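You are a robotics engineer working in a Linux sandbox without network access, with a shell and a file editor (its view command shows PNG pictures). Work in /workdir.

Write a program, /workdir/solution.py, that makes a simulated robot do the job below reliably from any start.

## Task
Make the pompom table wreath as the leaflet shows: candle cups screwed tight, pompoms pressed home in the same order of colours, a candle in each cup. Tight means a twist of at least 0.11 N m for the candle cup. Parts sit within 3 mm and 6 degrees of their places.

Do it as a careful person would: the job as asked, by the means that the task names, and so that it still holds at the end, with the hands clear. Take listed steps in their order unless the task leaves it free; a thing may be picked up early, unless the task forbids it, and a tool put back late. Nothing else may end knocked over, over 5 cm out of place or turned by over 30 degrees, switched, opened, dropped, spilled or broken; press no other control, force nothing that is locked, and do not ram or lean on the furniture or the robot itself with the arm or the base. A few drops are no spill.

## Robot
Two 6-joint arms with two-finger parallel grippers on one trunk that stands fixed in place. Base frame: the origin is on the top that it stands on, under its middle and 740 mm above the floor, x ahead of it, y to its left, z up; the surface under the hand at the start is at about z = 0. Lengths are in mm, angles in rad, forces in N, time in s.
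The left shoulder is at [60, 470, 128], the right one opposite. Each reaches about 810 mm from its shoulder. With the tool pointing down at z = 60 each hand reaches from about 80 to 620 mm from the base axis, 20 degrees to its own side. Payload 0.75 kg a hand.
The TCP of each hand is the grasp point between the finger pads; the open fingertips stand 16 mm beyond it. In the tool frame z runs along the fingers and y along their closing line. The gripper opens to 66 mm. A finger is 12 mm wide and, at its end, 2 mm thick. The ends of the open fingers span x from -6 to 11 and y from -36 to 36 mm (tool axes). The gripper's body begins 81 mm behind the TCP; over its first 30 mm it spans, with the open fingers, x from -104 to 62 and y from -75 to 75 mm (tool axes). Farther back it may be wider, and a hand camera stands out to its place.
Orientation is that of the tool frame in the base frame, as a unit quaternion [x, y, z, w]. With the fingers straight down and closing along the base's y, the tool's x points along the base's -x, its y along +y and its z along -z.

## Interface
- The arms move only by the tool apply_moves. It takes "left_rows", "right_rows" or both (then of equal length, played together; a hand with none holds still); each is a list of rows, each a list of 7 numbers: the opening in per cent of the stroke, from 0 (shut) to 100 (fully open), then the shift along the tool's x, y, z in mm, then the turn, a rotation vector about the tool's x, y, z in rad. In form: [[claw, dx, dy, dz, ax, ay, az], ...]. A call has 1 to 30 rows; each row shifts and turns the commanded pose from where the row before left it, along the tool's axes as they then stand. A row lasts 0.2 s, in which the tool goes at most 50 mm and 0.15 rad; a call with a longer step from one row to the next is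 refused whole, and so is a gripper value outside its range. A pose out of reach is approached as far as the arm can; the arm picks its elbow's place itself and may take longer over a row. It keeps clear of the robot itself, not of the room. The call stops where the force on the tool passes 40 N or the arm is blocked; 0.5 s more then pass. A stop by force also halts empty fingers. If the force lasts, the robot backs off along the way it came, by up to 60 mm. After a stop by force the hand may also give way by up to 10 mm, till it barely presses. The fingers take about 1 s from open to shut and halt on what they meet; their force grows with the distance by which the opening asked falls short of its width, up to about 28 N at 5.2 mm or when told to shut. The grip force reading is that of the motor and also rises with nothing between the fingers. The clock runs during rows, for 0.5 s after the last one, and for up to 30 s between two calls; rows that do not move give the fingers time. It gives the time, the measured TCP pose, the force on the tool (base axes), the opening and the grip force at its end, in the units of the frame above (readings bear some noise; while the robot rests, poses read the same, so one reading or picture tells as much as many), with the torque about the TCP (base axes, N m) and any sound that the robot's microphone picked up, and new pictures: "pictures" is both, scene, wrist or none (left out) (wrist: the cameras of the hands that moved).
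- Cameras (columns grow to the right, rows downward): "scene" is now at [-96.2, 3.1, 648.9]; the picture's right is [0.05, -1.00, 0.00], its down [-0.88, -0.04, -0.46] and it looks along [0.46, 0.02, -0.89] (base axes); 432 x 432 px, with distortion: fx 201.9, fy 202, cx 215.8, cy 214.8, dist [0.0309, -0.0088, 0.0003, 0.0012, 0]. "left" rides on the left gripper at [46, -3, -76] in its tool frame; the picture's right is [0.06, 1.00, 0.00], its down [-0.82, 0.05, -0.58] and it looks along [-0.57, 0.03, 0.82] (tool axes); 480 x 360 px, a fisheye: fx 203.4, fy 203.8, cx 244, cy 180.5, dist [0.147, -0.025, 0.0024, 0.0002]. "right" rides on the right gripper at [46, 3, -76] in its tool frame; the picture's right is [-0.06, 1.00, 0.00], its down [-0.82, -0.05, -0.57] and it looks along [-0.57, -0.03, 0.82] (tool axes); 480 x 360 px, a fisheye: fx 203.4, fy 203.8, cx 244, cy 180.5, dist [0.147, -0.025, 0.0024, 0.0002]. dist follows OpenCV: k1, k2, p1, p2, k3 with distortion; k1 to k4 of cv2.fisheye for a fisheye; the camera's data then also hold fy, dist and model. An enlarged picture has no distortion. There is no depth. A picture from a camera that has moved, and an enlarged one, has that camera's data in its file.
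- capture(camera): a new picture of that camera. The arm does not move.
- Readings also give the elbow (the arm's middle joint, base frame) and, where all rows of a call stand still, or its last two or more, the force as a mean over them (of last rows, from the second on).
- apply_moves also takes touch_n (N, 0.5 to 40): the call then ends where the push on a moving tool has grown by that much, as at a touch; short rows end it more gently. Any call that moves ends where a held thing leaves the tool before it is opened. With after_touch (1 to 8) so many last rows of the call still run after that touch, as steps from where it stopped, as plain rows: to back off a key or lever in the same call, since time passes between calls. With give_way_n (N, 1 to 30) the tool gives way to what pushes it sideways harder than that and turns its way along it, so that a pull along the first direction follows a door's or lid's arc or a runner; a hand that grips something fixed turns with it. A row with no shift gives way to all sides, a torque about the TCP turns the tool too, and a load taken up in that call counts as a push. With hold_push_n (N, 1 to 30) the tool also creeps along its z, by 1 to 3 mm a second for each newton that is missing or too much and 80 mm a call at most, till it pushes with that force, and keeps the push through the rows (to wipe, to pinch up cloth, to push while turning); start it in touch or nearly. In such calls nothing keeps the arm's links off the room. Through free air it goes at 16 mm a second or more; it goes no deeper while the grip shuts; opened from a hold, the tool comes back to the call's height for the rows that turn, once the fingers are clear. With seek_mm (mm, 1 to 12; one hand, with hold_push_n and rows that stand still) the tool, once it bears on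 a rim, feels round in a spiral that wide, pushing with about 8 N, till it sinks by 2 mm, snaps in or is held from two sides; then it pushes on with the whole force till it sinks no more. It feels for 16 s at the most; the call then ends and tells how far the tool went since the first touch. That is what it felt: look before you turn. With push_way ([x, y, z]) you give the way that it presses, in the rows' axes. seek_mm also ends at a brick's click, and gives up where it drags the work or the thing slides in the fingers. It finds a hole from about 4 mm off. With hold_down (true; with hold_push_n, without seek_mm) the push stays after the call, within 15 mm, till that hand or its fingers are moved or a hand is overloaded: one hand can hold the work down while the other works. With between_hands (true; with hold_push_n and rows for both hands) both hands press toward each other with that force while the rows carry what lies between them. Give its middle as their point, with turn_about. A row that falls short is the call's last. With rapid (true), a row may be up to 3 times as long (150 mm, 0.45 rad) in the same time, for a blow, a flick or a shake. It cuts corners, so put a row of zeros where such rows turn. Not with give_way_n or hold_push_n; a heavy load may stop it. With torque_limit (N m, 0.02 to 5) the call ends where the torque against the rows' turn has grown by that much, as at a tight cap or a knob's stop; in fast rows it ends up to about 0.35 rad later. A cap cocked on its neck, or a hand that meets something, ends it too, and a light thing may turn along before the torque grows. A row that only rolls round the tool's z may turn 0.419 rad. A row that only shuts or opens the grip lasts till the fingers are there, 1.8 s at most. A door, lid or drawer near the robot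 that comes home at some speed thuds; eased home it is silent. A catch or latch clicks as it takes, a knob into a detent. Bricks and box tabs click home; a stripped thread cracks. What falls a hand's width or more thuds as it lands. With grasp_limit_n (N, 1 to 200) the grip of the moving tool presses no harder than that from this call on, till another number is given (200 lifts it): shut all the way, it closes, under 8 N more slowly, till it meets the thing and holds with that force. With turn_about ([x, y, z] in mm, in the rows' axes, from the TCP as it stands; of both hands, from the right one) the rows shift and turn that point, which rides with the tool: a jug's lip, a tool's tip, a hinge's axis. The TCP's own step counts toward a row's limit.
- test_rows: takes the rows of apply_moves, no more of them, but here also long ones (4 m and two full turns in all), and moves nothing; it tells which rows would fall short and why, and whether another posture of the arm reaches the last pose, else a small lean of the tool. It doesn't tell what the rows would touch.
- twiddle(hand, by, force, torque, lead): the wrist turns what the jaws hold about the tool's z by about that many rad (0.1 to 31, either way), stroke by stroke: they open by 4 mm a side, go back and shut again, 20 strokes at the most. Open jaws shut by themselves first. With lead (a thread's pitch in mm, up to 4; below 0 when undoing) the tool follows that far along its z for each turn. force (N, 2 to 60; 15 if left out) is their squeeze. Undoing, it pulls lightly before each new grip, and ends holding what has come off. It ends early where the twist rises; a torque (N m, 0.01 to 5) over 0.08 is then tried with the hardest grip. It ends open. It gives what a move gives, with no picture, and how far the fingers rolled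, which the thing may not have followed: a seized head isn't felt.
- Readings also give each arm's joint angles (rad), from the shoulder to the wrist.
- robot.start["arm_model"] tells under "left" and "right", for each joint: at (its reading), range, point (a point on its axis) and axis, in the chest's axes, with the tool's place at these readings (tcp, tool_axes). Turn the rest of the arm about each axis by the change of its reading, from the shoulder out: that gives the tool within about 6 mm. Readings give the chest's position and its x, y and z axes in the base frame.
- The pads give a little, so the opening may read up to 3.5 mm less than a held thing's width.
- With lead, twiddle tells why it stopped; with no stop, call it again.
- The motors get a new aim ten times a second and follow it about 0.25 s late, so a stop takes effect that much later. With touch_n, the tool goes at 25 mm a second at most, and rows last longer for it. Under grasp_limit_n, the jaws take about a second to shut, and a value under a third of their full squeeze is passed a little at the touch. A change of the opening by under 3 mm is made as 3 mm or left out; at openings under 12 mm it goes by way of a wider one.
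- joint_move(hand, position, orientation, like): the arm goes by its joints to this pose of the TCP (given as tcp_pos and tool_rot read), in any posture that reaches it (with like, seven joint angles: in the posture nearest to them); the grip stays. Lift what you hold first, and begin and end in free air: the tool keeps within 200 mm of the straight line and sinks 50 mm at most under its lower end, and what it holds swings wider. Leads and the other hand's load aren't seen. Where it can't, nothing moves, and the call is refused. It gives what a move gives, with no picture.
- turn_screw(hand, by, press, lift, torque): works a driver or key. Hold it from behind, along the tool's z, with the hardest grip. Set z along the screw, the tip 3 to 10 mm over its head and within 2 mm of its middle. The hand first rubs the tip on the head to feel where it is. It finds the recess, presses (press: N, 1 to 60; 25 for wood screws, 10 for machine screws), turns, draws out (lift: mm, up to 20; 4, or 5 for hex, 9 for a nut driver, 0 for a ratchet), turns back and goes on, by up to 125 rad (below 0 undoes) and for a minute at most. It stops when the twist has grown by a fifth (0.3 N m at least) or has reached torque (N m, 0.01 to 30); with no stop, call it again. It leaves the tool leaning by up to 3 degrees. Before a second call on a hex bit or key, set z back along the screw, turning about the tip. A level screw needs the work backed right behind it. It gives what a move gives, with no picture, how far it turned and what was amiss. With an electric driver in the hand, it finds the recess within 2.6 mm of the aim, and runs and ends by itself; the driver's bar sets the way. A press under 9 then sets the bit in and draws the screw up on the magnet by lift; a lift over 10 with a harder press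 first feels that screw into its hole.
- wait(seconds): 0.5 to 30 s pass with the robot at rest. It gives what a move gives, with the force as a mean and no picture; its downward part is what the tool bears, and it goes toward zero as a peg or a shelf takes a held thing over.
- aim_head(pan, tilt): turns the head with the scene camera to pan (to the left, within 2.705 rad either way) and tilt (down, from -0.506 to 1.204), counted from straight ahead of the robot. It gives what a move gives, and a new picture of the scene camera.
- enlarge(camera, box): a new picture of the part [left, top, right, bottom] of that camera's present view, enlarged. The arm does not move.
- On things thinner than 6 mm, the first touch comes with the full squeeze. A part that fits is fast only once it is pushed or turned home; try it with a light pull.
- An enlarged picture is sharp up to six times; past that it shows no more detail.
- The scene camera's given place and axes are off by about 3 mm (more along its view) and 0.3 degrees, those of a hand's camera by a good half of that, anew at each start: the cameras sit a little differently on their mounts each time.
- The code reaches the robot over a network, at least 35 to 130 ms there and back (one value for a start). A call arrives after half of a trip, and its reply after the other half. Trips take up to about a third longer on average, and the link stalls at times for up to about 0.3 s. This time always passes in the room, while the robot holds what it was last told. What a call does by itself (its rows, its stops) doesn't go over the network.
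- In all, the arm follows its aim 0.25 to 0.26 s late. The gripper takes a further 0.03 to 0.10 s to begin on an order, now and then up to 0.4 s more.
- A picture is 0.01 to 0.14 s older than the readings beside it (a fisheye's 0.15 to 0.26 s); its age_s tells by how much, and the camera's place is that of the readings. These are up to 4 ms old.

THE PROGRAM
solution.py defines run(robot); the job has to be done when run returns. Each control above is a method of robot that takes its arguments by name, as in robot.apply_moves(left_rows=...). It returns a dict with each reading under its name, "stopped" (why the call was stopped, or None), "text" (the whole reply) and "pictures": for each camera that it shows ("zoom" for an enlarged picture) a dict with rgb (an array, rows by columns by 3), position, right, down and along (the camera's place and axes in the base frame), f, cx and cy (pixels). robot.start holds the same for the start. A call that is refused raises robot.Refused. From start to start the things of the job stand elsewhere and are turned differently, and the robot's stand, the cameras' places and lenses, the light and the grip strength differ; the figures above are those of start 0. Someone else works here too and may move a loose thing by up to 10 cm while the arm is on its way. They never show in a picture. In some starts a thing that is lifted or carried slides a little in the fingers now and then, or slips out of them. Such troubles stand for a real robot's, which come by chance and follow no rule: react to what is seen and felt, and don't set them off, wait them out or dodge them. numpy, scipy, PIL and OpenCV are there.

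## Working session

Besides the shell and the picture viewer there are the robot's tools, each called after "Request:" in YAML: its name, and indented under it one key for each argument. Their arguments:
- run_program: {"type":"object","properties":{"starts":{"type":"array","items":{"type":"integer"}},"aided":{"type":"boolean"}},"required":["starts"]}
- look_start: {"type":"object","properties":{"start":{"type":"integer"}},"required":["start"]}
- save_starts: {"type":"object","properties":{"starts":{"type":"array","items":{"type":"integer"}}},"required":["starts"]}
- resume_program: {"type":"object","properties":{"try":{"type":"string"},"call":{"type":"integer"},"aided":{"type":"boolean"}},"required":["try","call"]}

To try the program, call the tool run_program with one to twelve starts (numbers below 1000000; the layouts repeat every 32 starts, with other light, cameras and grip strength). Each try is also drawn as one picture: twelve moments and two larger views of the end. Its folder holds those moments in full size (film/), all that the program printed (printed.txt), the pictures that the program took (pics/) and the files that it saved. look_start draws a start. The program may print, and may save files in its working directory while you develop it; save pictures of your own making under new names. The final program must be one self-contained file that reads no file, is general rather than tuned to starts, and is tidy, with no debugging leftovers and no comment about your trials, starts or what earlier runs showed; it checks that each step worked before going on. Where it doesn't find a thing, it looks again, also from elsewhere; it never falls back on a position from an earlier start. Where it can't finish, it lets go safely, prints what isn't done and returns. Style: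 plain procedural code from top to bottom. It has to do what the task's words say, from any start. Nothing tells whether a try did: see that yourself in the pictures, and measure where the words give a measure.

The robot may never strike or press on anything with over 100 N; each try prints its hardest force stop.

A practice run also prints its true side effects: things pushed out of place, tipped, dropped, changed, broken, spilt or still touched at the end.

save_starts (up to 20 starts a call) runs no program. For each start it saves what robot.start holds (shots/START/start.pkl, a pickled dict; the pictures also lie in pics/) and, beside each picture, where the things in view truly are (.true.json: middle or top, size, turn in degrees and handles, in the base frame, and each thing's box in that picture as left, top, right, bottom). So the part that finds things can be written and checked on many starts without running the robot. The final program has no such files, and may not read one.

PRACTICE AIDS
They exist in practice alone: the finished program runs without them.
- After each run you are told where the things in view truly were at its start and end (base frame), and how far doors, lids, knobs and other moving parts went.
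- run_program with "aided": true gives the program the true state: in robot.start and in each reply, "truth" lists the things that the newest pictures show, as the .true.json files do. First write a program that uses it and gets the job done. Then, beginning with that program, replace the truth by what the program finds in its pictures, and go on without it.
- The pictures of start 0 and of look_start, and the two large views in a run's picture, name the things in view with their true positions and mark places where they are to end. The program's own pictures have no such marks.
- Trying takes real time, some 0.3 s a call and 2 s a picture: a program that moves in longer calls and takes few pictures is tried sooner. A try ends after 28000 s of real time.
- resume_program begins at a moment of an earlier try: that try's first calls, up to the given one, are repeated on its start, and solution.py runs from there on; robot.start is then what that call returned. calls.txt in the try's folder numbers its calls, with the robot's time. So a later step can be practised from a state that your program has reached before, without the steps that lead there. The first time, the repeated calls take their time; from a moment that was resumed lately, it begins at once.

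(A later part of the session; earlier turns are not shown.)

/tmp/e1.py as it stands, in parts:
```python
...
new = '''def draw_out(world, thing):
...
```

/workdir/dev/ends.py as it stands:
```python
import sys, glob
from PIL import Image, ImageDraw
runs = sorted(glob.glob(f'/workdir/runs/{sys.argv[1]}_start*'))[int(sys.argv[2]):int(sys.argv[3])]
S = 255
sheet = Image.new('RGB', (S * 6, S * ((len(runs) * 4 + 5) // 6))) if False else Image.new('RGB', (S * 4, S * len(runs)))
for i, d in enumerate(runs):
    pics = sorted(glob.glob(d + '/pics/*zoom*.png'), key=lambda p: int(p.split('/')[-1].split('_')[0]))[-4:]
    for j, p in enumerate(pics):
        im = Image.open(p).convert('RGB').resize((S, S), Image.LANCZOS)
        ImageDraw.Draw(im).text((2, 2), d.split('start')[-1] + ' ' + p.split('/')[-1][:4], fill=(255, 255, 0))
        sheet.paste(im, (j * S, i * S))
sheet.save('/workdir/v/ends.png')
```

```bash
cd /workdir && cat src/e_plan.py src/f_find.py
```

```text
# ---------------------------------------------------------------------------------------------------------------------
# Planning: what is in the way, and which grips and ways keep clear of it. An arm's load is a thing in the tool's axes.

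WIDTH = {"cup": 31.0, "candle": 21.0, "green": 41.0, "red": 41.0, "silver": 41.0}
OPENING = {"cup": 48.0, "candle": 40.0, "green": 57.0, "red": 57.0, "silver": 57.0}
HOVER = {"cup": 65.0, "candle": 90.0, "green": 65.0, "red": 65.0, "silver": 65.0}
DESCENT = {"cup": 28.0, "candle": 65.0, "green": 32.0, "red": 32.0, "silver": 32.0}
# The slopes of its axis, in degrees from straight down, at which a part may be put down, each with its cost.
REST_SLOPES = {"cup": {0: 0, 15: 1, 90: 4, 45: 9, 135: 12, 180: 14}, "candle": {0: 0, 90: 1, 60: 9, 120: 12},
               "ball": {68: 0, 90: 1.5, 45: 3, 112: 4, 20: 6, 0: 9, 150: 12}}
# The angles by which a gripped pompom's peg may point out of the fingers' middle plane.
SIDEWAYS = [0, 0.2, -0.2, 0.4, -0.4, 0.65, -0.65]
# Balls that cover the gripper's rail, cameras and wrist, as x, y, z and radius in the tool's axes.
HAND_BALLS = np.array([[x, y, -88, 19] for x in (-26, -2, 21) for y in np.linspace(-65, 65, 7)] + [[51, 0, -84, 20]]
                      + [[x, y, z, 26] for x, z in ((-100, -112), (-78, -122), (-100, -126)) for y in (-10, 10)]
                      + [[-8, 4, z, 48] for z in (-140, -195)], float)
# Balls that cover a held part, as the place along its axis and the radius.
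LOAD_BALLS = {"cup": [(0, 22)], "candle": [(along, 13) for along in range(-64, 45, 13)], "ball": [(0, 22), (34, 4)]}


def hand_balls(width, load=None):
    """Balls that cover a hand with its fingers this far open, and what it holds."""
    balls = []
    for z in (15, 8, 0, -10, -20, -30, -41, -53, -66):
        low, high, thick = finger_section(z)
        balls += [[x, side * (width / 2 + out), z, 1 + 0.04 * (16 - z)] for side in (-1, 1) for out in (0, thick)
                  for x in np.linspace(low, high, 2 + int((high - low) / 17))]
    if load is not None:
        balls += [[*(load.centre + along * load.axis), radius]
                  for along, radius in LOAD_BALLS.get(load.kind, LOAD_BALLS["ball"])]
    return np.r_[balls, HAND_BALLS]


def gap_from(outside):
    """Signed distance to a solid, from how far points lie outside each of its bounds."""
    outside = np.stack(np.broadcast_arrays(*outside), -1)
    return norm(np.maximum(outside, 0)) + np.minimum(outside.max(-1), 0)


def thing_gap(thing, points):
    radius, low, high = SHAPES[thing.kind]
    if thing.kind in COLOURS:
        return norm(points - thing.centre) - radius
    along = (points - thing.centre) @ thing.axis
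    flame = 25 * (thing.kind == "candle")
    across = norm(points - thing.centre - along[..., None] * thing.axis)
    return gap_from([across - radius - 1, low - flame - along, along - high])


def room_gap(world, points, things):
    """Distance of points from the table, what is fixed on it, the ring and these things."""
    local, z = to_board(world, points), points[..., 2]
    low, high = local.reshape(-1, 3).min(0) - 60, local.reshape(-1, 3).max(0) + 60
    gaps = [z, gap_from([np.abs(norm(points[..., :2] - world.ring[:2]) - RING_RADIUS) - 27, z - RING_TOP])]
    for blocks, margin in ((BLOCKS, 0), (CLUTTER, 4)):
        gaps += [gap_from([np.abs(local[..., 0] - x) - half[0], np.abs(local[..., 1] - y) - half[1], z - top]) - margin
                 for (x, y), half, top in blocks
                 if (np.add((x, y), half) > low[:2]).all() and (np.subtract((x, y), half) < high[:2]).all()]
    front = unit(np.cross(LEAFLET[3] - LEAFLET[0], LEAFLET[1] - LEAFLET[0]))
    gaps.append(gap_from([(local - LEAFLET[0]) @ front, np.abs(local[..., 1]) - LEAFLET[1, 1], z - LEAFLET[2, 2]]) - 6)
    gaps.append(norm(points[..., :2]) - 60)
    gaps += [gap_from([norm(points[..., :2] - shoulder_of(hand)[:2]) - 110, z - 180]) for hand in SIDE]
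    gaps += [thing_gap(thing, points) for thing in things
             if (np.abs(to_board(world, thing.centre) - (low + high) / 2) < (high - low) / 2 + 40).all()]
    return np.min(gaps, 0)


def hand_gap(world, frames, tcps, balls, things):
    """The least clearance of a hand at each of these poses."""
    points = tcps[..., None, :] + balls[:, :3] @ np.swapaxes(frames, -1, -2)
    return (room_gap(world, points, things) - balls[:, 3]).min(-1)


def posture_cost(q):
    """How awkward these joint angles are; infinite where the arm can't work safely."""
    knee, pitch = q[..., 2] - STRAIGHT_ELBOW, q[..., 4]
    out = norm(UPPER_ARM) * np.sin(q[..., 1] + STRAIGHT_ELBOW) + FOREARM * np.sin(q[..., 1] + q[..., 2])
    fine = (((q > Q_LOW + 0.06) & (q < Q_HIGH - 0.06)).all(-1) & (knee > 0.22) & (pitch > 0.3) & (out > 170)
            & ((pitch < 1.65) | (np.abs(q[..., 5]) < 2.2)))
    cost = (ramp(knee, 0.55, 0.2) + ramp(pitch, 0.7, 0.3) + ramp(pitch, 1.6, 2.1) + ramp(np.abs(q[..., 3]), 0.8, 2.4)
            + 0.4 * ramp(np.abs(q[..., 5]), 1.0, 3.0) + 2 * ramp(q[..., 0], 1.5, 2.0) + 2 * ramp(out, 250, 170))
    return np.where(fine, cost, np.inf)


def pose_costs(world, arm, frames, tcps, costs, width, height, things, wanted=1):
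    """Costs of poses that are come down to from a height, raised by awkwardness and tightness.

    They are checked from the cheapest on, till so many clear ones are found; all others cost infinitely."""
    q = joints_for(arm, frames, tcps)
    costs = costs + posture_cost(q) + 0.3 * posture_cost(joints_for(arm, frames, tcps + height * UP))
    if not arm.parked:
        costs = costs + 0.4 * np.minimum(norm(np.nan_to_num(q - arm.q)), 1.5)
    order = np.argsort(costs)[:np.isfinite(costs).sum()]
    checked, balls = np.full(len(costs), np.inf), hand_balls(width)
    for first in range(0, len(order), 60):
        chunk = order[first:first + 60]
        gaps = np.full(len(chunk), np.inf)
        for up in np.linspace(0, height, int(height / 14) + 1):
            if len(chunk):
                gaps = np.minimum(gaps, hand_gap(world, frames[chunk], tcps[chunk] + up * UP, balls, things))
                chunk, gaps = chunk[gaps > world.least_gap], gaps[gaps > world.least_gap]
        checked[chunk] = costs[chunk] + 2 * np.clip(1 - gaps / 5, 0, 3) ** 2
        if np.isfinite(checked).sum() >= wanted and checked.min() < costs[order[first]] + 1.5:
            break
    return checked


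def frames_with(held, axis, count=48):
    """The tool frames in which what is held along the axes held points along axis."""
    def basis(a):
        side = unit(np.cross(a, [0.31, 0.59, 0.75]))
        return np.stack([a, side, np.cross(a, side)], -1)

    spins = turn(np.outer(np.arange(count) * 2 * np.pi / count, axis)) @ basis(axis)
    return spins @ np.swapaxes(basis(held), -1, -2)[..., None, :, :]


def slant_of(axis):
    """The angle in degrees by which a held axis points from the fingers toward the hand's camera."""
    return np.degrees(np.arctan2(axis[..., 0], axis[..., 2]))


def grip_cost(kind, axis):
    """How badly a part that is held along this axis suits being put in its place; infinite if it can't be."""
    low, best, high, sideways = {"cup": (-7, 0, 7, 0.1), "candle": (-10, 20, 60, 0.1)}.get(kind, (21, 33, 60, 0.45))
    slant, side = slant_of(axis), np.abs(axis[..., 1])
    off = (slant - best) / np.where((slant < best) & (kind in COLOURS), 6, 16)
    return np.where((slant > low) & (slant < high) & (side < sideways), off ** 2 + 6 * side ** 2, np.inf)


def plan_put(world, arm, load, goal, height):
    """The best tool pose that holds the load as the thing goal lies, with its cost."""
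    frames = frames_with(load.axis, goal.axis)
    tcps = goal.centre - frames @ load.centre
    costs = np.where(frames[:, 2, 2] < -0.4, 1.5 * frames[:, 2, 1] ** 2, np.inf)
    costs = pose_costs(world, arm, frames, tcps, costs, WIDTH[load.kind] + 10, height, all_things(world))
    best = costs.argmin()
    return SimpleNamespace(cost=costs[best], frame=frames[best], tcp=tcps[best], goal=goal)


def plan_delivery(world, arm, load, place):
    goal = seat_of(world, load.kind, place)
    goal.centre += (5 if load.kind in COLOURS else 0) * UP
    plan = plan_put(world, arm, load, goal, DESCENT[load.kind])
    plan.cost += grip_cost(load.kind, load.axis)
    return plan


def hand_for(place, hand):
    """The hand that serves a place; for one in the middle, the given hand."""
    y = PLACES[place, 1]
    return hand if abs(y) < 1 else "left" if y > 0 else "right"


def plan_rest(world, arm, load, place):
    """Where and how to put the load down on the bare table, so that it can be taken up again in a better way."""
    taker = hand_for(place, arm.hand)
    spots = np.array([[x, y * SIDE[taker], 0] for x in (125, 150) for y in (200, 150, 250, 300)] if taker == arm.hand
                     else [[150, y, 0] for y in (0, 45, -45)], float)
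    crowding = [sum(ramp(norm((thing.centre - spot)[:2]), 150, 50) ** 2 for thing in world.things) for spot in spots]
    spot = spots[np.argmin(np.array(crowding) + 0.01 * np.arange(len(spots)))]
    toward = np.arctan2(*(shoulder_of(taker) - spot)[1::-1])
    best = SimpleNamespace(cost=np.inf)
    for slope, cost in REST_SLOPES.get(load.kind, REST_SLOPES["ball"]).items():
        radius, _, length = SHAPES["peg" if load.kind in COLOURS else load.kind]
        reach = length * np.cos(np.radians(slope))
        height = 0.7 + max(max(reach, 0 if load.kind in COLOURS else -reach) + radius * np.sin(np.radians(slope)),
                           BALL * (load.kind in COLOURS))
        for veer in (0, 0.6, -0.6, 1.2, -1.2, 2.4, -2.4)[:1 + 6 * bool(slope % 180)]:
            if cost + abs(veer) < best.cost:
                axis = tool_frame(toward + veer, np.radians(slope))[:, 2]
                plan = plan_put(world, arm, load, make_thing(load.kind, spot + height * UP, axis), 60)
                plan.cost += cost + abs(veer)
                best = plan if plan.cost < best.cost else best
    return best


def held_centres(thing, axes):
    """Where in the tool's axes a thing's centre is to lie when it is gripped along these axes."""
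    if thing.kind in COLOURS:
        return np.broadcast_to([2.5, 0, 3], axes.shape)
    if abs(thing.axis[2]) < 0.5:
        return np.broadcast_to([2.5, 0, 6.5 if thing.kind == "cup" else 9], axes.shape)
    return ([0, 0, 0] if thing.kind == "cup" else [2, 0, 5]) - 6.5 * np.sign(thing.axis[2]) * axes


def failures_at(world, thing):
    """The tool frames with which picking up a thing that lay here has failed."""
    return [frame for spot, frame in world.failures if norm(thing.centre - spot) < 20]


def plan_pick(world, arm, thing, place):
    """The best way to pick a thing up: one that lets the arm put it in its place, else one to put it down better."""
    slants, sides = np.meshgrid(np.radians(np.arange(-176, 181, 8)), SIDEWAYS if thing.kind in COLOURS else [0])
    axes = unit(np.stack([np.sin(slants), np.tan(sides), np.cos(slants)], -1).reshape(-1, 3))
    centres, frames = held_centres(thing, axes), frames_with(axes, thing.axis)
    grips = np.repeat(np.arange(len(axes)), frames.shape[1])
    frames = frames.reshape(-1, 3, 3)
    usable = (frames[:, 2, 2] < -0.5) & (np.abs(frames[:, 2, 1]) < 0.45)
    grips, frames = grips[usable], frames[usable]
    tcps = thing.centre - (frames @ centres[grips, :, None])[..., 0]
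    leaning = 5 * frames[:, 2, 1] ** 2
    for failed in failures_at(world, thing):
        leaning += 2 + 6 * ramp(norm(turn_between(failed, frames)), 0.7, 0.2)
    suits = grip_cost(thing.kind, axes)[grips]
    plain = 0.4 * np.abs(slant_of(axes)[grips] - 40) / 45 + 3 * axes[grips, 1] ** 2 + (1 + frames[:, 2, 2])
    best = SimpleNamespace(cost=np.inf)
    for direct, costs in ((True, leaning + suits), (False, leaning + plain)):
        costs = pose_costs(world, arm, frames, tcps, costs, OPENING[thing.kind] + min(world.least_gap, 0),
                           HOVER[thing.kind], all_things(world), 30)
        tried = set()
        for k in np.argsort(costs)[:np.isfinite(costs).sum()]:
            start = costs[k] - suits[k] if direct else costs[k] + 6
            if grips[k] in tried or start > best.cost or len(tried) == (12 if direct else 6):
                continue
            tried.add(grips[k])
            load = make_thing(thing.kind, centres[grips[k]], axes[grips[k]])
            cost = start + (plan_delivery if direct else plan_rest)(world, arm, load, place).cost
            if cost < best.cost:
                best = SimpleNamespace(cost=cost, arm=arm, thing=thing, frame=frames[k], tcp=tcps[k], load=load)
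        if best.cost < 7:
            break
    return best


def plan_way(world, arm, goal):
    """A joint path to a posture, lifted by the shoulder just as high as it must be to keep clear, and its margin."""
    ends = np.array([arm.q, goal])
    tcps = chain(arm.hand, ends)[1]
    balls = hand_balls(max(arm.width, arm.claw * STROKE / 100), arm.load)
    best = None, -np.inf
    for level in (0, 100, 130, 160, 195, 235, 280, 330):
        lifts = np.clip((level - tcps[:, 2]) / norm((tcps - shoulder_of(arm.hand))[:, :2]), 0, 0.7)
        corners = np.r_[ends[:1], ends - np.outer(lifts, LIFT), ends[1:]]
        path = np.concatenate([np.linspace(a, b, int(np.abs(b - a).max() / 0.04) + 2)
                               for a, b in zip(corners, corners[1:])])
        frames, points = tool_pose(arm, path)
        gaps = hand_gap(world, frames, points, balls, all_things(world))
        along = np.r_[0, np.cumsum(norm(np.diff(points, axis=0)))]
        needed = np.minimum(np.minimum(gaps[0] + 0.3 * along, gaps[-1] + 0.3 * (along[-1] - along)) - 3, 18)
        if (gaps - needed).min() > best[1]:
            best = path, (gaps - needed).min()
        if best[1] >= 0:
            break
    return best


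def travel(world, arm, frame, tcp):
    """Go to a pose by a clear way. Where there is none from here, rise first; where the arm falls short, go again."""
    goal = joints_for(arm, frame, tcp)
    if not np.isfinite(goal).all():
        raise Trouble("a pose is out of reach")
    for least in (-8, -12, -15):
        path, margin = plan_way(world, arm, goal)
        if margin < least:
            dbg("way", margin)
            rise(arm, 45)
            continue
        follow(arm, path)
        if np.abs(arm.q - goal).max() < 0.1:
            return
        dbg("short", arm.q, goal)
        sync_aim(arm)
    raise Trouble("the arm finds no way to a pose")


def park_pose(arm):
    return tool_frame(0), np.array([330, 520 * SIDE[arm.hand], 250])


def park(world, arm):
    if not arm.parked:
        travel(world, arm, *park_pose(arm))
        arm.parked = True


# ---------------------------------------------------------------------------------------------------------------------
# Keeping track of where everything is. world.things are the loose parts, world.placed those that are on the ring.

NEAR_PATCHES = [(x, y, 0) for x in (-95, 105) for y in range(-500, 501, 200)]
< truncated lines 281-283 >
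...ard over which a hand looks for missing parts, mirrored for the right hand.
SWEEP_SPOTS = [(70, 400), (-90, 440), (-200, 280), (-40, 240), (120, 200), (-20, 40), (-290, 120), (40, 540),
               (280, 340), (280, 520)]
# Hand poses from which each arm learns its errors: x, y, z, heading, tilt and lean, mirrored for the right hand.
LEARNING_POSES = [(-30, 110, 210, -0.6, 0, 0), (0, 90, 160, -2.2, -0.1, 0), (-40, 90, 150, -1.0, 0.45, 0),
                  (-10, 110, 150, 0.7, 0.1, -0.3), (-20, 220, 200, 0, -0.15, 0)]


def calibrate(world, arm):
    side = SIDE[arm.hand]
    for x, y, z, heading, tilt, lean in LEARNING_POSES:
        frame, tcp = tool_frame(side * heading, tilt, side * lean), on_board(world, [x, side * y, z])
        while not joints_for(arm, frame, tcp)[2] > STRAIGHT_ELBOW + 0.5:
            tcp = tcp + 5 * unit((shoulder_of(arm.hand) - tcp) * [1, 1, 0])
        travel(world, arm, frame, tcp)
        look(world, arm)
    dbg("calib", arm.hand, np.degrees(arm.error[:6]), arm.error[6:9], arm.error[12:15])
    park(world, arm)


def nearest(things, thing, within):
    """The nearest of the things that is of the same kind and within a distance, if any."""
    gaps = [norm(other.centre - thing.centre) if other.kind == thing.kind else np.inf for other in things]
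    return things[int(np.argmin(gaps))] if min(gaps, default=np.inf) < within else None


def forget(world, thing):
    world.things = [other for other in world.things if other is not thing]


def note_thing(world, view, thing):
    """List a thing seen in a view as a loose part, unless it is a placed one or a clearer one lies there."""
    if all((thing.kind, place) in world.done for place in STEPS[thing.kind]):
        return
    seats = [seat_of(world, kind, place) for kind, place in world.placed]
    rivals = [other for other in world.things if norm(other.centre - thing.centre) < 25]
    if (any(thing_gap(seat, thing.centre) < 6 for seat in seats)
            or any(other.clarity > thing.clarity for other in rivals)):
        return
    vote_on_axis(world, view, thing)
    for other in rivals:
        forget(world, other)
    world.things.append(thing)


def missing(world, kind):
    return len(STEPS[kind]) - sum(thing.kind == kind for thing in all_things(world))


def zoom_patch(world, patch):
    corners = [[x, y, z] for x in (-120, 120) for y in (-120, 120) for z in (10, 50)]
    return on_board(world, patch), zoom_scene(world, on_board(world, np.add(patch, corners)))


def gather(world, patches):
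    """List the loose parts anew from scene views; gives the kinds and places of all that may show the ring."""
    world.things, marks = [], []
    for hole in STAND_HOLES:
        candle = make_thing("candle", on_board(world, hole * [1, 1, 0] + (BOARD_TOP + 50) * UP))
        wood = on_board(world, [-40, hole[1], STAND_TOP])
        view = min(patches, key=lambda patch: norm(patch[0] - wood))[1]
        if shows_candle(view, candle, wood):
            candle.clarity = 3.0
            world.things.append(candle)
    for middle, view in patches:
        for thing in find_things(world, view, middle, (108, 108)):
            marks.append((thing.kind, thing.centre))
            note_thing(world, view, thing)
        marks += [("hole", hole) for hole in at_height(view, find_holes(view, middle, (110, 110)), RING_TOP)]
    return marks


def follow_ring(world, marks):
    """Match the ring's holes and parts with the marks seen; tells whether it has been moved."""
    filled = {place: kind for kind, place in world.placed if kind != "candle"}
    kinds = [filled.get(place, "hole" if place in HOLES else "stud") for place in range(16)]
    marks = [(kind, complex(*place[:2])) for kind, place in marks if norm(place[:2] - world.ring[:2]) < 270]
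    seen, model = np.array([place for _, place in marks], complex), PLACES[:, 0] + 1j * PLACES[:, 1]
    alike = np.reshape([[kind == other for other in kinds] for kind, _ in marks], (-1, 16))
    i, j = np.nonzero(alike)
    spans, lengths = seen[i] - seen[i][:, None], model[j] - model[j][:, None]
    a, b = np.nonzero(np.triu((np.abs(lengths) > 120) & (np.abs(np.abs(spans) - np.abs(lengths)) < 5)))
    turns = np.angle(spans[a, b] / lengths[a, b] / np.exp(1j * world.ring[2]))
    best = (3.5, None)
    for first, second, change in zip(a, b, turns):
        rotor = np.exp(1j * (world.ring[2] + change))
        middle = (seen[i[first]] + seen[i[second]] - rotor * (model[j[first]] + model[j[second]])) / 2
        fits = alike * np.clip(1 - (np.abs(seen[:, None] - middle - rotor * model) / 8) ** 2, 0, 1)
        score = fits.max(0).sum() - 1.5 * abs(change)
        if score > best[0]:
            best = (score, np.array([middle.real, middle.imag, world.ring[2] + change]))
    ring_touched(world)
    dbg("ring match", best[0], best[1], world.ring)
    if best[1] is None or norm(on_ring(best[1], PLACES) - on_ring(world.ring, PLACES)).max() < 7:
        return False
    world.ring, world.ring_spread = best[1], np.diag([4.0, 4.0, 0.03]) ** 2
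    return True


def survey(world):
    """With both arms out of the way, find the ring and all loose parts anew."""
    for arm in world.arms.values():
        park(world, arm)
    patches = [zoom_patch(world, patch) for patch in NEAR_PATCHES]
    if follow_ring(world, gather(world, patches)):
        follow_ring(world, gather(world, patches))
    for patch in FAR_PATCHES:
        if any(missing(world, kind) > 0 for kind in ("cup",) + COLOURS):
            patches.append(zoom_patch(world, patch))
            for thing in find_things(world, patches[-1][1], patches[-1][0], (108, 108)):
                note_thing(world, patches[-1][1], thing)
    for middle, view in patches:
        if missing(world, "candle") > 0:
            for thing in find_things(world, view, middle, (108, 108), ["candle"]):
                note_thing(world, view, thing)
    dbg("survey", [missing(world, kind) for kind in STEPS], *[describe(world, thing) for thing in world.things])
    keep("things", world)


def take_turn(world, hand):
    """The arm that is to work, with the other one out of its way."""
    for arm in world.arms.values():
        if arm.hand != hand:
            park(world, arm)
    return world.arms[hand]


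def look_from_above(world, arm, point):
    """A view of a point from about a hand's length above it, or None where the arm can't get there."""
    frames = tool_frame(np.arange(0, 6.2, 0.39)[:, None], [-0.2, 0.1, 0.4, 0.7]).reshape(-1, 3, 3)
    tcps = point - 165 * frames[:, :, 2]
    costs = pose_costs(world, arm, frames, tcps, 4 + 4 * frames[:, 2, 2], STROKE + 30, 0, all_things(world))
    if not np.isfinite(costs.min()):
        return None
    arm.claw = 100.0
    travel(world, arm, frames[costs.argmin()], tcps[costs.argmin()])
    return look(world, arm)


def sweep(world, kind):
    """Search with the hand cameras for parts that the scene camera doesn't show."""
    known = [thing.centre[1] for thing in all_things(world) if thing.kind == kind]
    for hand in sorted(SIDE, key=lambda hand: sum(y * SIDE[hand] > 0 for y in known)):
        for x, y in SWEEP_SPOTS:
            point = on_board(world, [x, y * SIDE[hand], 30])
            if missing(world, kind) > 0 and on_table(world, point):
                view = look_from_above(world, take_turn(world, hand), point)
                for thing in find_things(world, view, point, (140, 140), [kind]) if view else []:
                    note_thing(world, view, thing)


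def look_again(world, arm, thing):
    """From just above a thing, find it and its neighbours anew; gives the thing as it lies now."""
    view = look(world, arm)
    stand = min(on_board(world, STAND_HOLES), key=lambda hole: norm(hole - thing.centre))
    in_stand = thing.kind == "candle" and norm((stand - thing.centre)[:2]) < 5
    kinds = ("cup",) + COLOURS
    if thing.kind == "candle" and not in_stand:
        forget(world, thing)
        kinds = ("candle",) + kinds
    seen = find_things(world, view, thing.centre, (130, 130), kinds)
    for other in seen:
        known = nearest(world.things, other, 25)
        if known is not None and other.kind in COLOURS:
            known.centre = other.centre
        elif known is None or known is thing:
            if known is thing and abs(other.axis @ thing.axis) > 0.8:
                other.axis, other.votes = other.axis * np.sign(other.axis @ thing.axis), thing.votes
            forget(world, known)
            note_thing(world, view, other)
    if in_stand:
        fitted, share = fit_thing(world, view, thing)
        dbg("stand", share, fitted.centre - thing.centre)
        if share > 0.35 and norm(fitted.centre - thing.centre) < 8:
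            return thing
    elif thing.kind in COLOURS and nearest(seen, thing, 1e-6):
        return refine(world, arm, thing)
    forget(world, thing)
    others = [other for other in seen if any(other is listed for listed in world.things)]
    found = nearest(others, thing, 140)
    if found is None:
        raise Trouble(f"the {thing.kind} part isn't where it was seen")
    return refine(world, arm, found)


def refine(world, arm, thing):
    """Settle a resting thing's place and direction on an enlarged hand picture. A lying cup looks nearly square."""
    if thing.kind == "candle":
        return thing
    view = cover_up(world, zoom_hand(arm, thing.centre + 45 * DIRECTIONS[::100]))
    turns = about_z(np.arange(4 if thing.kind == "cup" and abs(thing.axis[2]) < 0.5 else 1) * np.pi / 2)
    fits = [fit_thing(world, view, make_thing(thing.kind, thing.centre, axis)) for axis in turns @ thing.axis]
    scores = [share + (len(fits) > 1 and 0.15 * band_sign(view, fit.centre, fit.axis)) for fit, share in fits]
    fitted, share = fits[int(np.argmax(scores))]
    if share > 0.35:
        thing.votes = thing.votes * (fitted.axis @ thing.axis > 0.8)
        thing.centre, thing.axis = fitted.centre, fitted.axis
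    vote_on_axis(world, view, thing)
    dbg("refine", share, describe(world, thing), true_near(world, thing.centre))
    return thing


def load_in_room(arm):
    frame, tcp = tool_pose(arm)
    return make_thing(arm.load.kind, tcp + frame @ arm.load.centre, frame @ arm.load.axis)


def end_of(thing):
    return thing.centre + {"cup": 15.5, "candle": 50.0}.get(thing.kind, PEG_END) * thing.axis


def show_load(world, arm, plan):
    """Carry the load to a pose near the planned one in which the hand's camera sees it against the bare mat."""
    load, end = arm.load, end_of(arm.load)
    probes = np.r_[[end] * 8, circle_points(load.centre, unit(load.centre - arm.mount), 25, 8)]
    spots = plan_grid(on_board(world, [7.5, 0, 0]), (180, 420), 20, 105).reshape(-1, 3)
    backs = np.repeat([0, 0.3, 0.6, 0.9], len(spots))
    frames = plan.frame @ about_y(backs)
    tcps = np.tile(spots, (4, 1)) - frames @ end
    eyes, sights = tcps + frames @ arm.mount, unit(probes - arm.mount) @ np.swapaxes(frames, 1, 2)
    costs = backs + norm(tcps - plan.tcp) / 120
    for height in (30, 55):
        behind = eyes[:, None] + sights * ((height - eyes[:, 2:]) / np.minimum(sights[..., 2], -0.05))[..., None]
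        local = to_board(world, behind)[..., :2]
        on_mat = (np.abs(local - BLOCKS[0][0]) < np.array(BLOCKS[0][1]) - 25).all(-1)
        costs = costs + 0.3 * (1 - on_mat * ramp(room_gap(world, behind, all_things(world)), 5, 20)).sum(-1)
        costs = costs + 1.5 * (load.kind == "silver") * (local[..., 0] > LEAFLET[0, 0]).any(-1)
    costs = costs + posture_cost(joints_for(arm, frames, tcps))
    best = np.argsort(costs)[:150]
    gaps = hand_gap(world, frames[best], tcps[best], hand_balls(arm.width, load), all_things(world))
    best = best[np.argmin(costs[best] + 20 * ramp(gaps, 15, 0))]
    travel(world, arm, frames[best], tcps[best])


def show_place(world, arm, plan, place):
    """Carry the load to a pose over the planned one in which the hand's camera sees its place."""
    load, end = arm.load, end_of(arm.load)
    mouth, radius = mouth_of(world, load.kind, place), 15 if load.kind == "candle" else 9
    moves = np.array([[x, y, z, back] for x in range(-40, 41, 20) for y in range(-40, 41, 20) for z in (0, 20, 45)
                      for back in (0, 0.17, 0.35, 0.55)])
    frames = plan.frame @ about_y(moves[:, 3])
    tcps = plan.tcp + plan.frame @ end + DESCENT[load.kind] * UP + moves[:, :3] - frames @ end
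    probes, eyes = circle_points(mouth, UP, radius, 8), (tcps + frames @ arm.mount)[:, None]
    local = (probes - tcps[:, None]) @ frames
    view = dict(arm.lens, eye=arm.mount, frame=arm.mount_frame, tool=(np.eye(3), np.zeros(3), arm.width))
    seen = in_sight(view, local)
    neighbours = [thing for thing in all_things(world) if 20 < norm((thing.centre - mouth)[:2]) < 130]
    for part in np.linspace(0.05, 0.8, 16):
        sight = local + part * (arm.mount - local)
        seen &= (thing_gap(load, sight) > 1.5) & (norm(sight - end) > 6)
        for thing in neighbours:
            seen &= thing_gap(thing, probes + part * (eyes - probes)) > 2
    seen = (seen & (unit(eyes - probes)[..., 2] > 0.45)) | (load.kind == "cup")
    costs = norm(moves * [1, 1, 0.7, 80]) / 40 + posture_cost(joints_for(arm, frames, tcps)) + 20 * (1 - seen.mean(1))
    gaps = hand_gap(world, frames, tcps, hand_balls(arm.width, load), all_things(world))
    costs = costs + 20 * ramp(gaps, 8, 0) * moves.any(1)
    best = costs.argmin()
    dbg("sight", moves[best], seen[best].mean(), costs[best])
    travel(world, arm, frames[best], tcps[best])


def measure_load(arm):
    """See how the load sits in the fingers; tells whether that was seen well."""
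    frame, tcp = tool_pose(arm)
    thing = load_in_room(arm)
    ends = [thing.centre, end_of(thing)]
    view = zoom_hand(arm, np.concatenate([end + reach * DIRECTIONS[::100] for end, reach in zip(ends, (29, 18))]))
    layers = edge_layers(view, thing.kind, thing.centre, thing.axis)
    swing = {"cup": 0.15 * frame[:, 1], "candle": [[0.04], [0.15]] * frame.T[:2]}.get(thing.kind, [])
    centre, axis, share = fit_outline(view, layers, thing.centre, thing.axis, np.diag([5, 1, 5]) @ frame.T, swing,
                                      reaches=(9, 6, 4, 2.5, 1.5, 1.5))
    dbg("load", thing.kind, share, arm.load.centre, frame.T @ (centre - tcp))
    if thing.kind in COLOURS:
        axis = DIRECTIONS[(peg_votes(view, centre, DIRECTIONS) + 2 * DIRECTIONS @ axis).argmax()]
        _, axis, peg_share = fit_outline(view, edge_layers(view, "peg", centre, axis), centre, axis, [],
                                         0.1 * np.eye(3), reaches=(3, 2, 1.2, 1.2))
        share = min(share, peg_share)
        if peg_share < 0.15:
            axis = unit(axis + unit(centre - view["eye"]))
    dbg("  axis", share, slant_of(arm.load.axis), arm.load.axis[1], slant_of(frame.T @ axis), (frame.T @ axis)[1])
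    keep("load", make_thing(thing.kind, centre, axis), thing)
    arm.load.centre, arm.load.axis = frame.T @ (centre - tcp), frame.T @ axis
    return share > 0.3
```

View /workdir/runs/032_start2025/film.png

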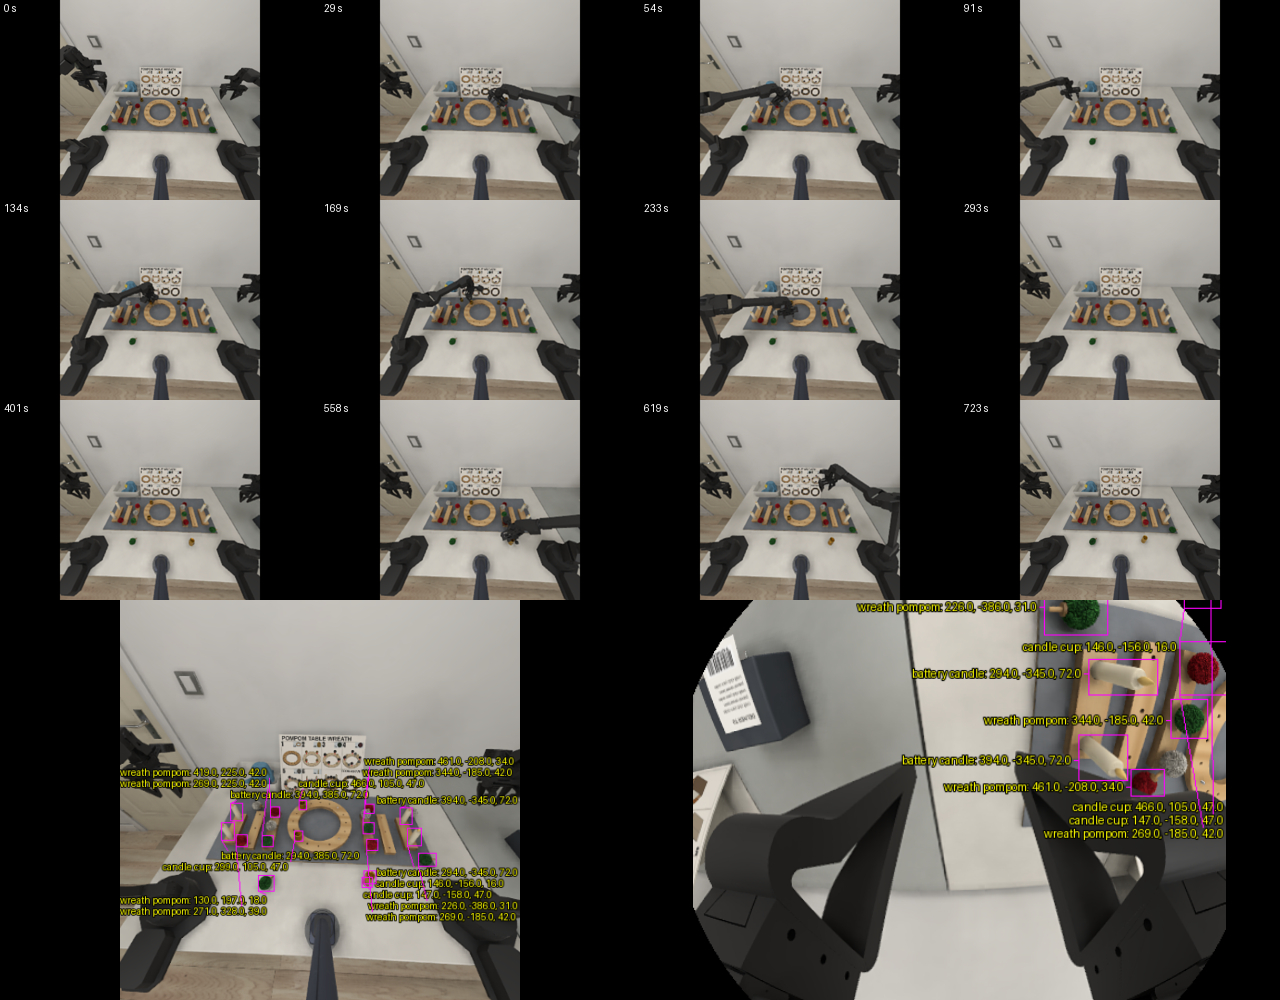

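```bash
cd /workdir && cat dev/mode_cups.py dev/mode_all.py; cat mk.sh; python dev/ends.py 032 0 6; grep -n capture runs/032_start2025/calls.txt | cut -d: -f2 | awk '{printf "%s(%s) ", $1, $2}'; ls runs/032_start2025/pics/*.png | sed 's/.*\///' | tr '\n' ' ' | cut -c1-3000
```

```text
DEV_CAP = 2500
def DEV_TODO(f, key):
    return [("cup", p) for p in STUDS]
DEV_CAP = 4500
def DEV_TODO(f, key):
    return None
#!/bin/bash
# usage: mk.sh extra files...
cat src/*.py "$@" dev/logwrap.py > solution.py
5(5.1) 23(14.3) 26(19.4) 29(23.8) 32(28.8) 35(32.6) 39(40.1) 42(44.9) 45(49.4) 48(54.4) 51(58.2) 55(65.8) 70(92.5) 81(107.8) 121(169.7) 124(173.7) 137(190.8) 168(241.2) 172(252.0) 204(283.3) 225(300.1) 246(320.3) 250(327.2) 272(343.3) 293(359.4) 310(384.0) 342(405.6) 345(408.6) 348(412.2) 351(417.9) 377(432.8) 380(435.7) 383(439.4) 386(445.2) 419(469.8) 422(472.8) 425(476.5) 428(479.8) 431(483.2) 434(486.9) 437(491.1) 440(496.6) 443(500.4) 446(503.4) 450(508.8) 453(511.8) 456(515.3) 459(518.4) 462(522.0) 465(525.6) 468(529.7) 471(535.1) 474(539.0) 478(546.4) 482(551.0) 514(571.9) 517(574.9) 520(578.5) 523(583.4) 556(606.5) 559(609.5) 562(613.0) 565(616.1) 568(619.4) 571(623.1) 574(627.1) 577(632.5) 580(636.3) 583(639.3) 587(644.8) 590(647.8) 593(651.2) 596(654.3) 599(657.8) 602(661.4) 605(665.5) 608(670.8) 611(674.4) 615(681.6) 619(691.0) 623(696.0) 000_left.png 000_right.png 000_scene.png 006_scene.png 007_zoom.png 008_zoom.png 009_zoom.png 010_zoom.png 011_zoom.png 012_zoom.png 013_zoom.png 014_zoom.png 015_zoom.png 016_zoom.png 017_zoom.png 018_zoom.png 019_zoom.png 020_zoom.png 021_zoom.png 025_right.png 029_right.png 033_right.png 037_right.png 040_right.png 045_left.png 049_left.png 053_left.png 057_left.png 060_left.png 065_left.png 066_zoom.png 085_left.png 086_zoom.png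 095_zoom.png 098_left.png 146_left.png 149_left.png 150_zoom.png 161_zoom.png 164_left.png 199_left.png 204_right.png 205_zoom.png 219_zoom.png 220_zoom.png 221_zoom.png 222_zoom.png 223_zoom.png 224_zoom.png 225_zoom.png 226_zoom.png 227_zoom.png 228_zoom.png 229_zoom.png 230_zoom.png 231_zoom.png 233_zoom.png 234_zoom.png 235_zoom.png 238_right.png 241_zoom.png 242_zoom.png 243_zoom.png 244_zoom.png 245_zoom.png 246_zoom.png 247_zoom.png 248_zoom.png 249_zoom.png 250_zoom.png 251_zoom.png 252_zoom.png 253_zoom.png 255_zoom.png 256_zoom.png 257_zoom.png 260_right.png 263_zoom.png 264_zoom.png 265_zoom.png 266_zoom.png 268_zoom.png 269_zoom.png 270_zoom.png 271_zoom.png 272_zoom.png 273_zoom.png 274_zoom.png 275_zoom.png 276_zoom.png 277_zoom.png 278_zoom.png 279_zoom.png 282_right.png 283_zoom.png 287_right.png 288_zoom.png 291_zoom.png 292_zoom.png 293_zoom.png 294_zoom.png 295_zoom.png 296_zoom.png 297_zoom.png 298_zoom.png 299_zoom.png 300_zoom.png 301_zoom.png 302_zoom.png 303_zoom.png 304_zoom.png 305_zoom.png 306_zoom.png 309_right.png 313_zoom.png 314_zoom.png 315_zoom.png 316_zoom.png 317_zoom.png 318_zoom.png 319_zoom.png 320_zoom.png 321_zoom.png 322_zoom.png 323_zoom.png 324_zoom.png 325_zoom.png 326_zoom.png 327_zoom.png 328_zoom.png 331_right.png 332_zoom.png 341_zoom.png 350_right.png 351_zoom.png 359_zoom.png 360_zoom.png 361_zoom.png 362_zoom.png 363_zoom.png 364_zoom.png 365_zoom.png 366_zoom.png 367_zoom.png 368_zoom.png 369_zoom.png 370_zoom.png 371_zoom.png 373_zoom.png 374_zoom.png 375_zoom.png 376_zoom.png 377_zoom.png 378_zoom.png 379_zoom.png 380_zoom.png 383_right.png 386_right.png 389_right.png 392_right.png 396_zoom.png 397_zoom.png 398_zoom.png 399_zoom.png 400_zoom.png 401_zoom.png 402_zoom.png 403_zoom.png 404_zoom.png 405_zoom.png 406_zoom.png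 407_zoom.png 408_zoom.png 409_zoom.png 410_zoom.png 411_zoom.png 412_zoom.png 413_zoom.png 414_zoom.png 415_zoom.png 416_zoom.png 419_right.png 422_right.png 425_right.png 428_right.png 429_zoom.png 439_zoom.png 440_zoom.png 441_zoom.png 442_zoom.png 443_zoom.png 444_zoom.png 445_zoom.png 446_zoom.png 447_zoom.png 448_zoom.png 449_zoom.png 450_zoom.png 451_zoom.png 452_zoom.png 453_zoom.png 454_zoom.png 455_zoom.png 456_zoom.png 457_zoom.png 458_zoom.png 459_zoom.png 462_right.png 465_right.png 469_right.png 472_right.png 475_right.png 478_right.png 481_right.png 484_right.png 487_right.png 491_right.png 495_left.png 498_left.png 501_left.png 504_left.png 507_left.png 510_left.png 514_left.png 517_left.png 520_left.png 524_right.png 525_zoom.png 5
```

View /workdir/v/ends.png

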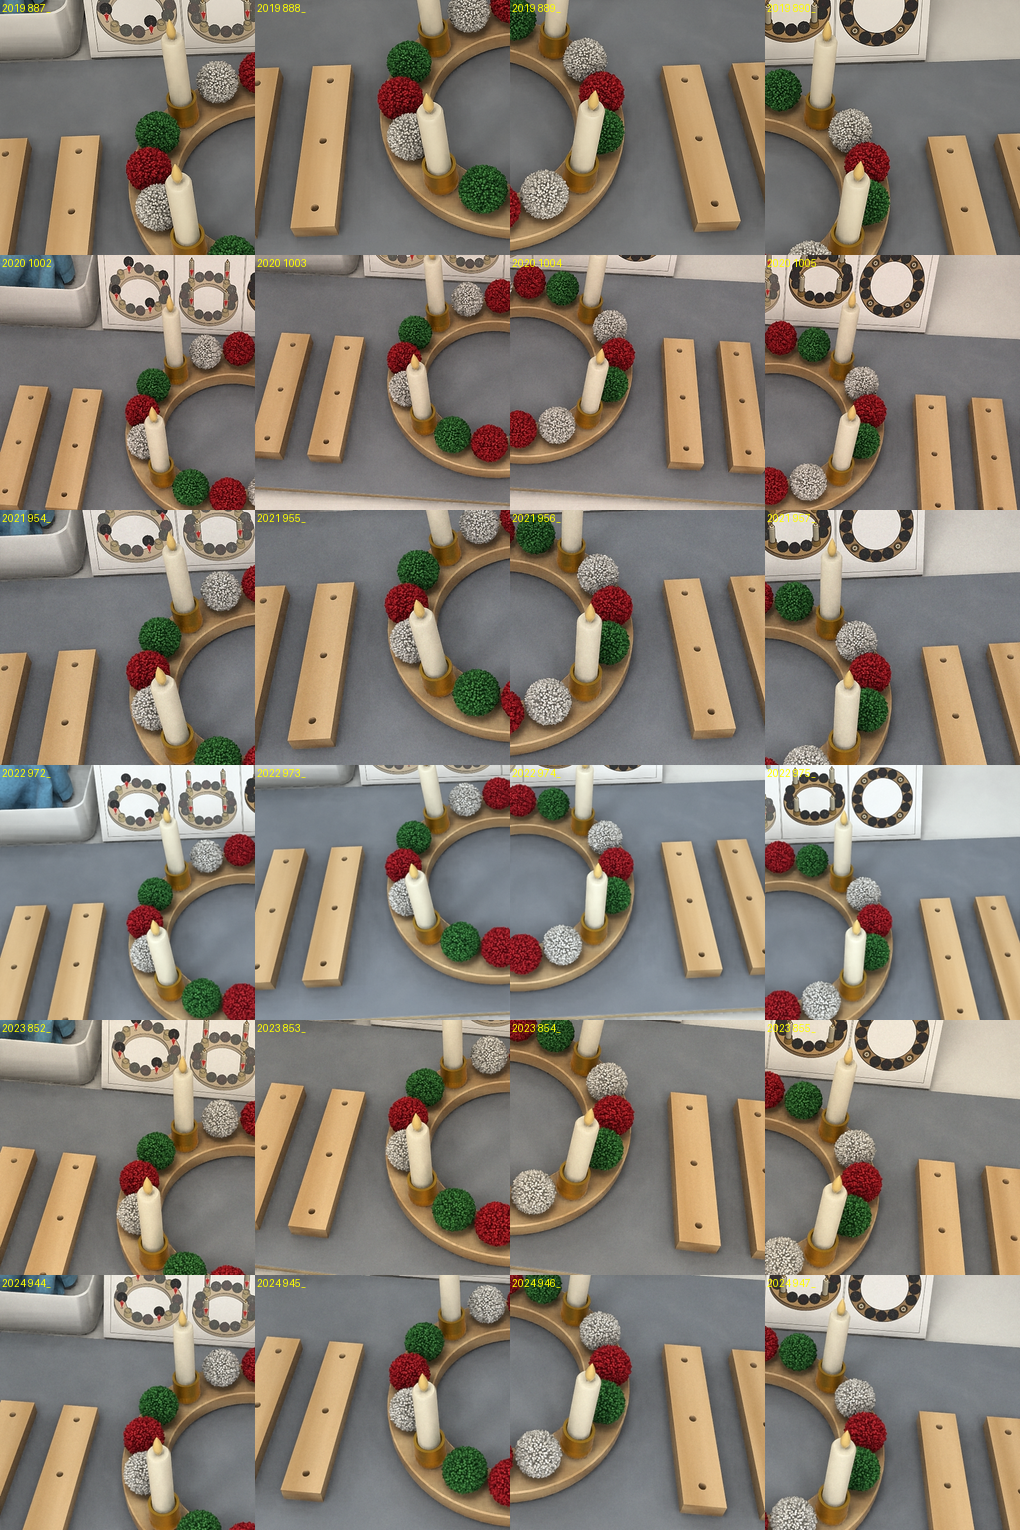

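```bash
cd /workdir && cat > dev/sheet.py <<'EOF'
import sys,glob
from PIL import Image,ImageDraw
d=sys.argv[1]; names=sys.argv[2:]
W=400;H=300
cols=4
ims=[]
for n in names:
    f=glob.glob(f'{d}/pics/{n}_*.png')[0]
    im=Image.open(f).convert('RGB'); s=min(W/im.width,H/im.height); im=im.resize((int(im.width*s),int(im.height*s)),Image.LANCZOS)
    ImageDraw.Draw(im).text((4,4),f.split('/')[-1],fill=(255,255,0)); ims.append(im)
S=Image.new('RGB',(W*cols,H*((len(ims)+cols-1)//cols)))
for i,im in enumerate(ims): S.paste(im,(W*(i%cols),H*(i//cols)))
S.save('v/sheet.png')
EOF
ls runs/032_start2025/pics/*.png | sed 's/.*\///' | tr '\n' ' ' | cut -c2990-5000; python dev/sheet.py runs/032_start2025 204 205 238 260 282 283 287 288 309 331 332 341 350 351 392 428
```

```text
_zoom.png 528_right.png 529_zoom.png 538_zoom.png 539_zoom.png 540_zoom.png 541_zoom.png 542_zoom.png 543_zoom.png 544_zoom.png 545_zoom.png 546_zoom.png 547_zoom.png 548_zoom.png 549_zoom.png 550_zoom.png 551_zoom.png 552_zoom.png 553_zoom.png 554_zoom.png 555_zoom.png 556_zoom.png 557_zoom.png 558_zoom.png 561_right.png 564_right.png 567_right.png 570_right.png 571_zoom.png 581_zoom.png 582_zoom.png 583_zoom.png 584_zoom.png 585_zoom.png 586_zoom.png 587_zoom.png 588_zoom.png 589_zoom.png 590_zoom.png 591_zoom.png 592_zoom.png 593_zoom.png 594_zoom.png 595_zoom.png 596_zoom.png 597_zoom.png 598_zoom.png 599_zoom.png 600_zoom.png 601_zoom.png 604_right.png 607_right.png 610_right.png 613_right.png 617_right.png 620_right.png 623_right.png 626_right.png 629_right.png 632_right.png 636_left.png 639_left.png 642_left.png 646_left.png 649_left.png 652_left.png 655_left.png 658_left.png 661_left.png 665_right.png 666_zoom.png 670_right.png 671_zoom.png 674_right.png 675_zoom.png 
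```

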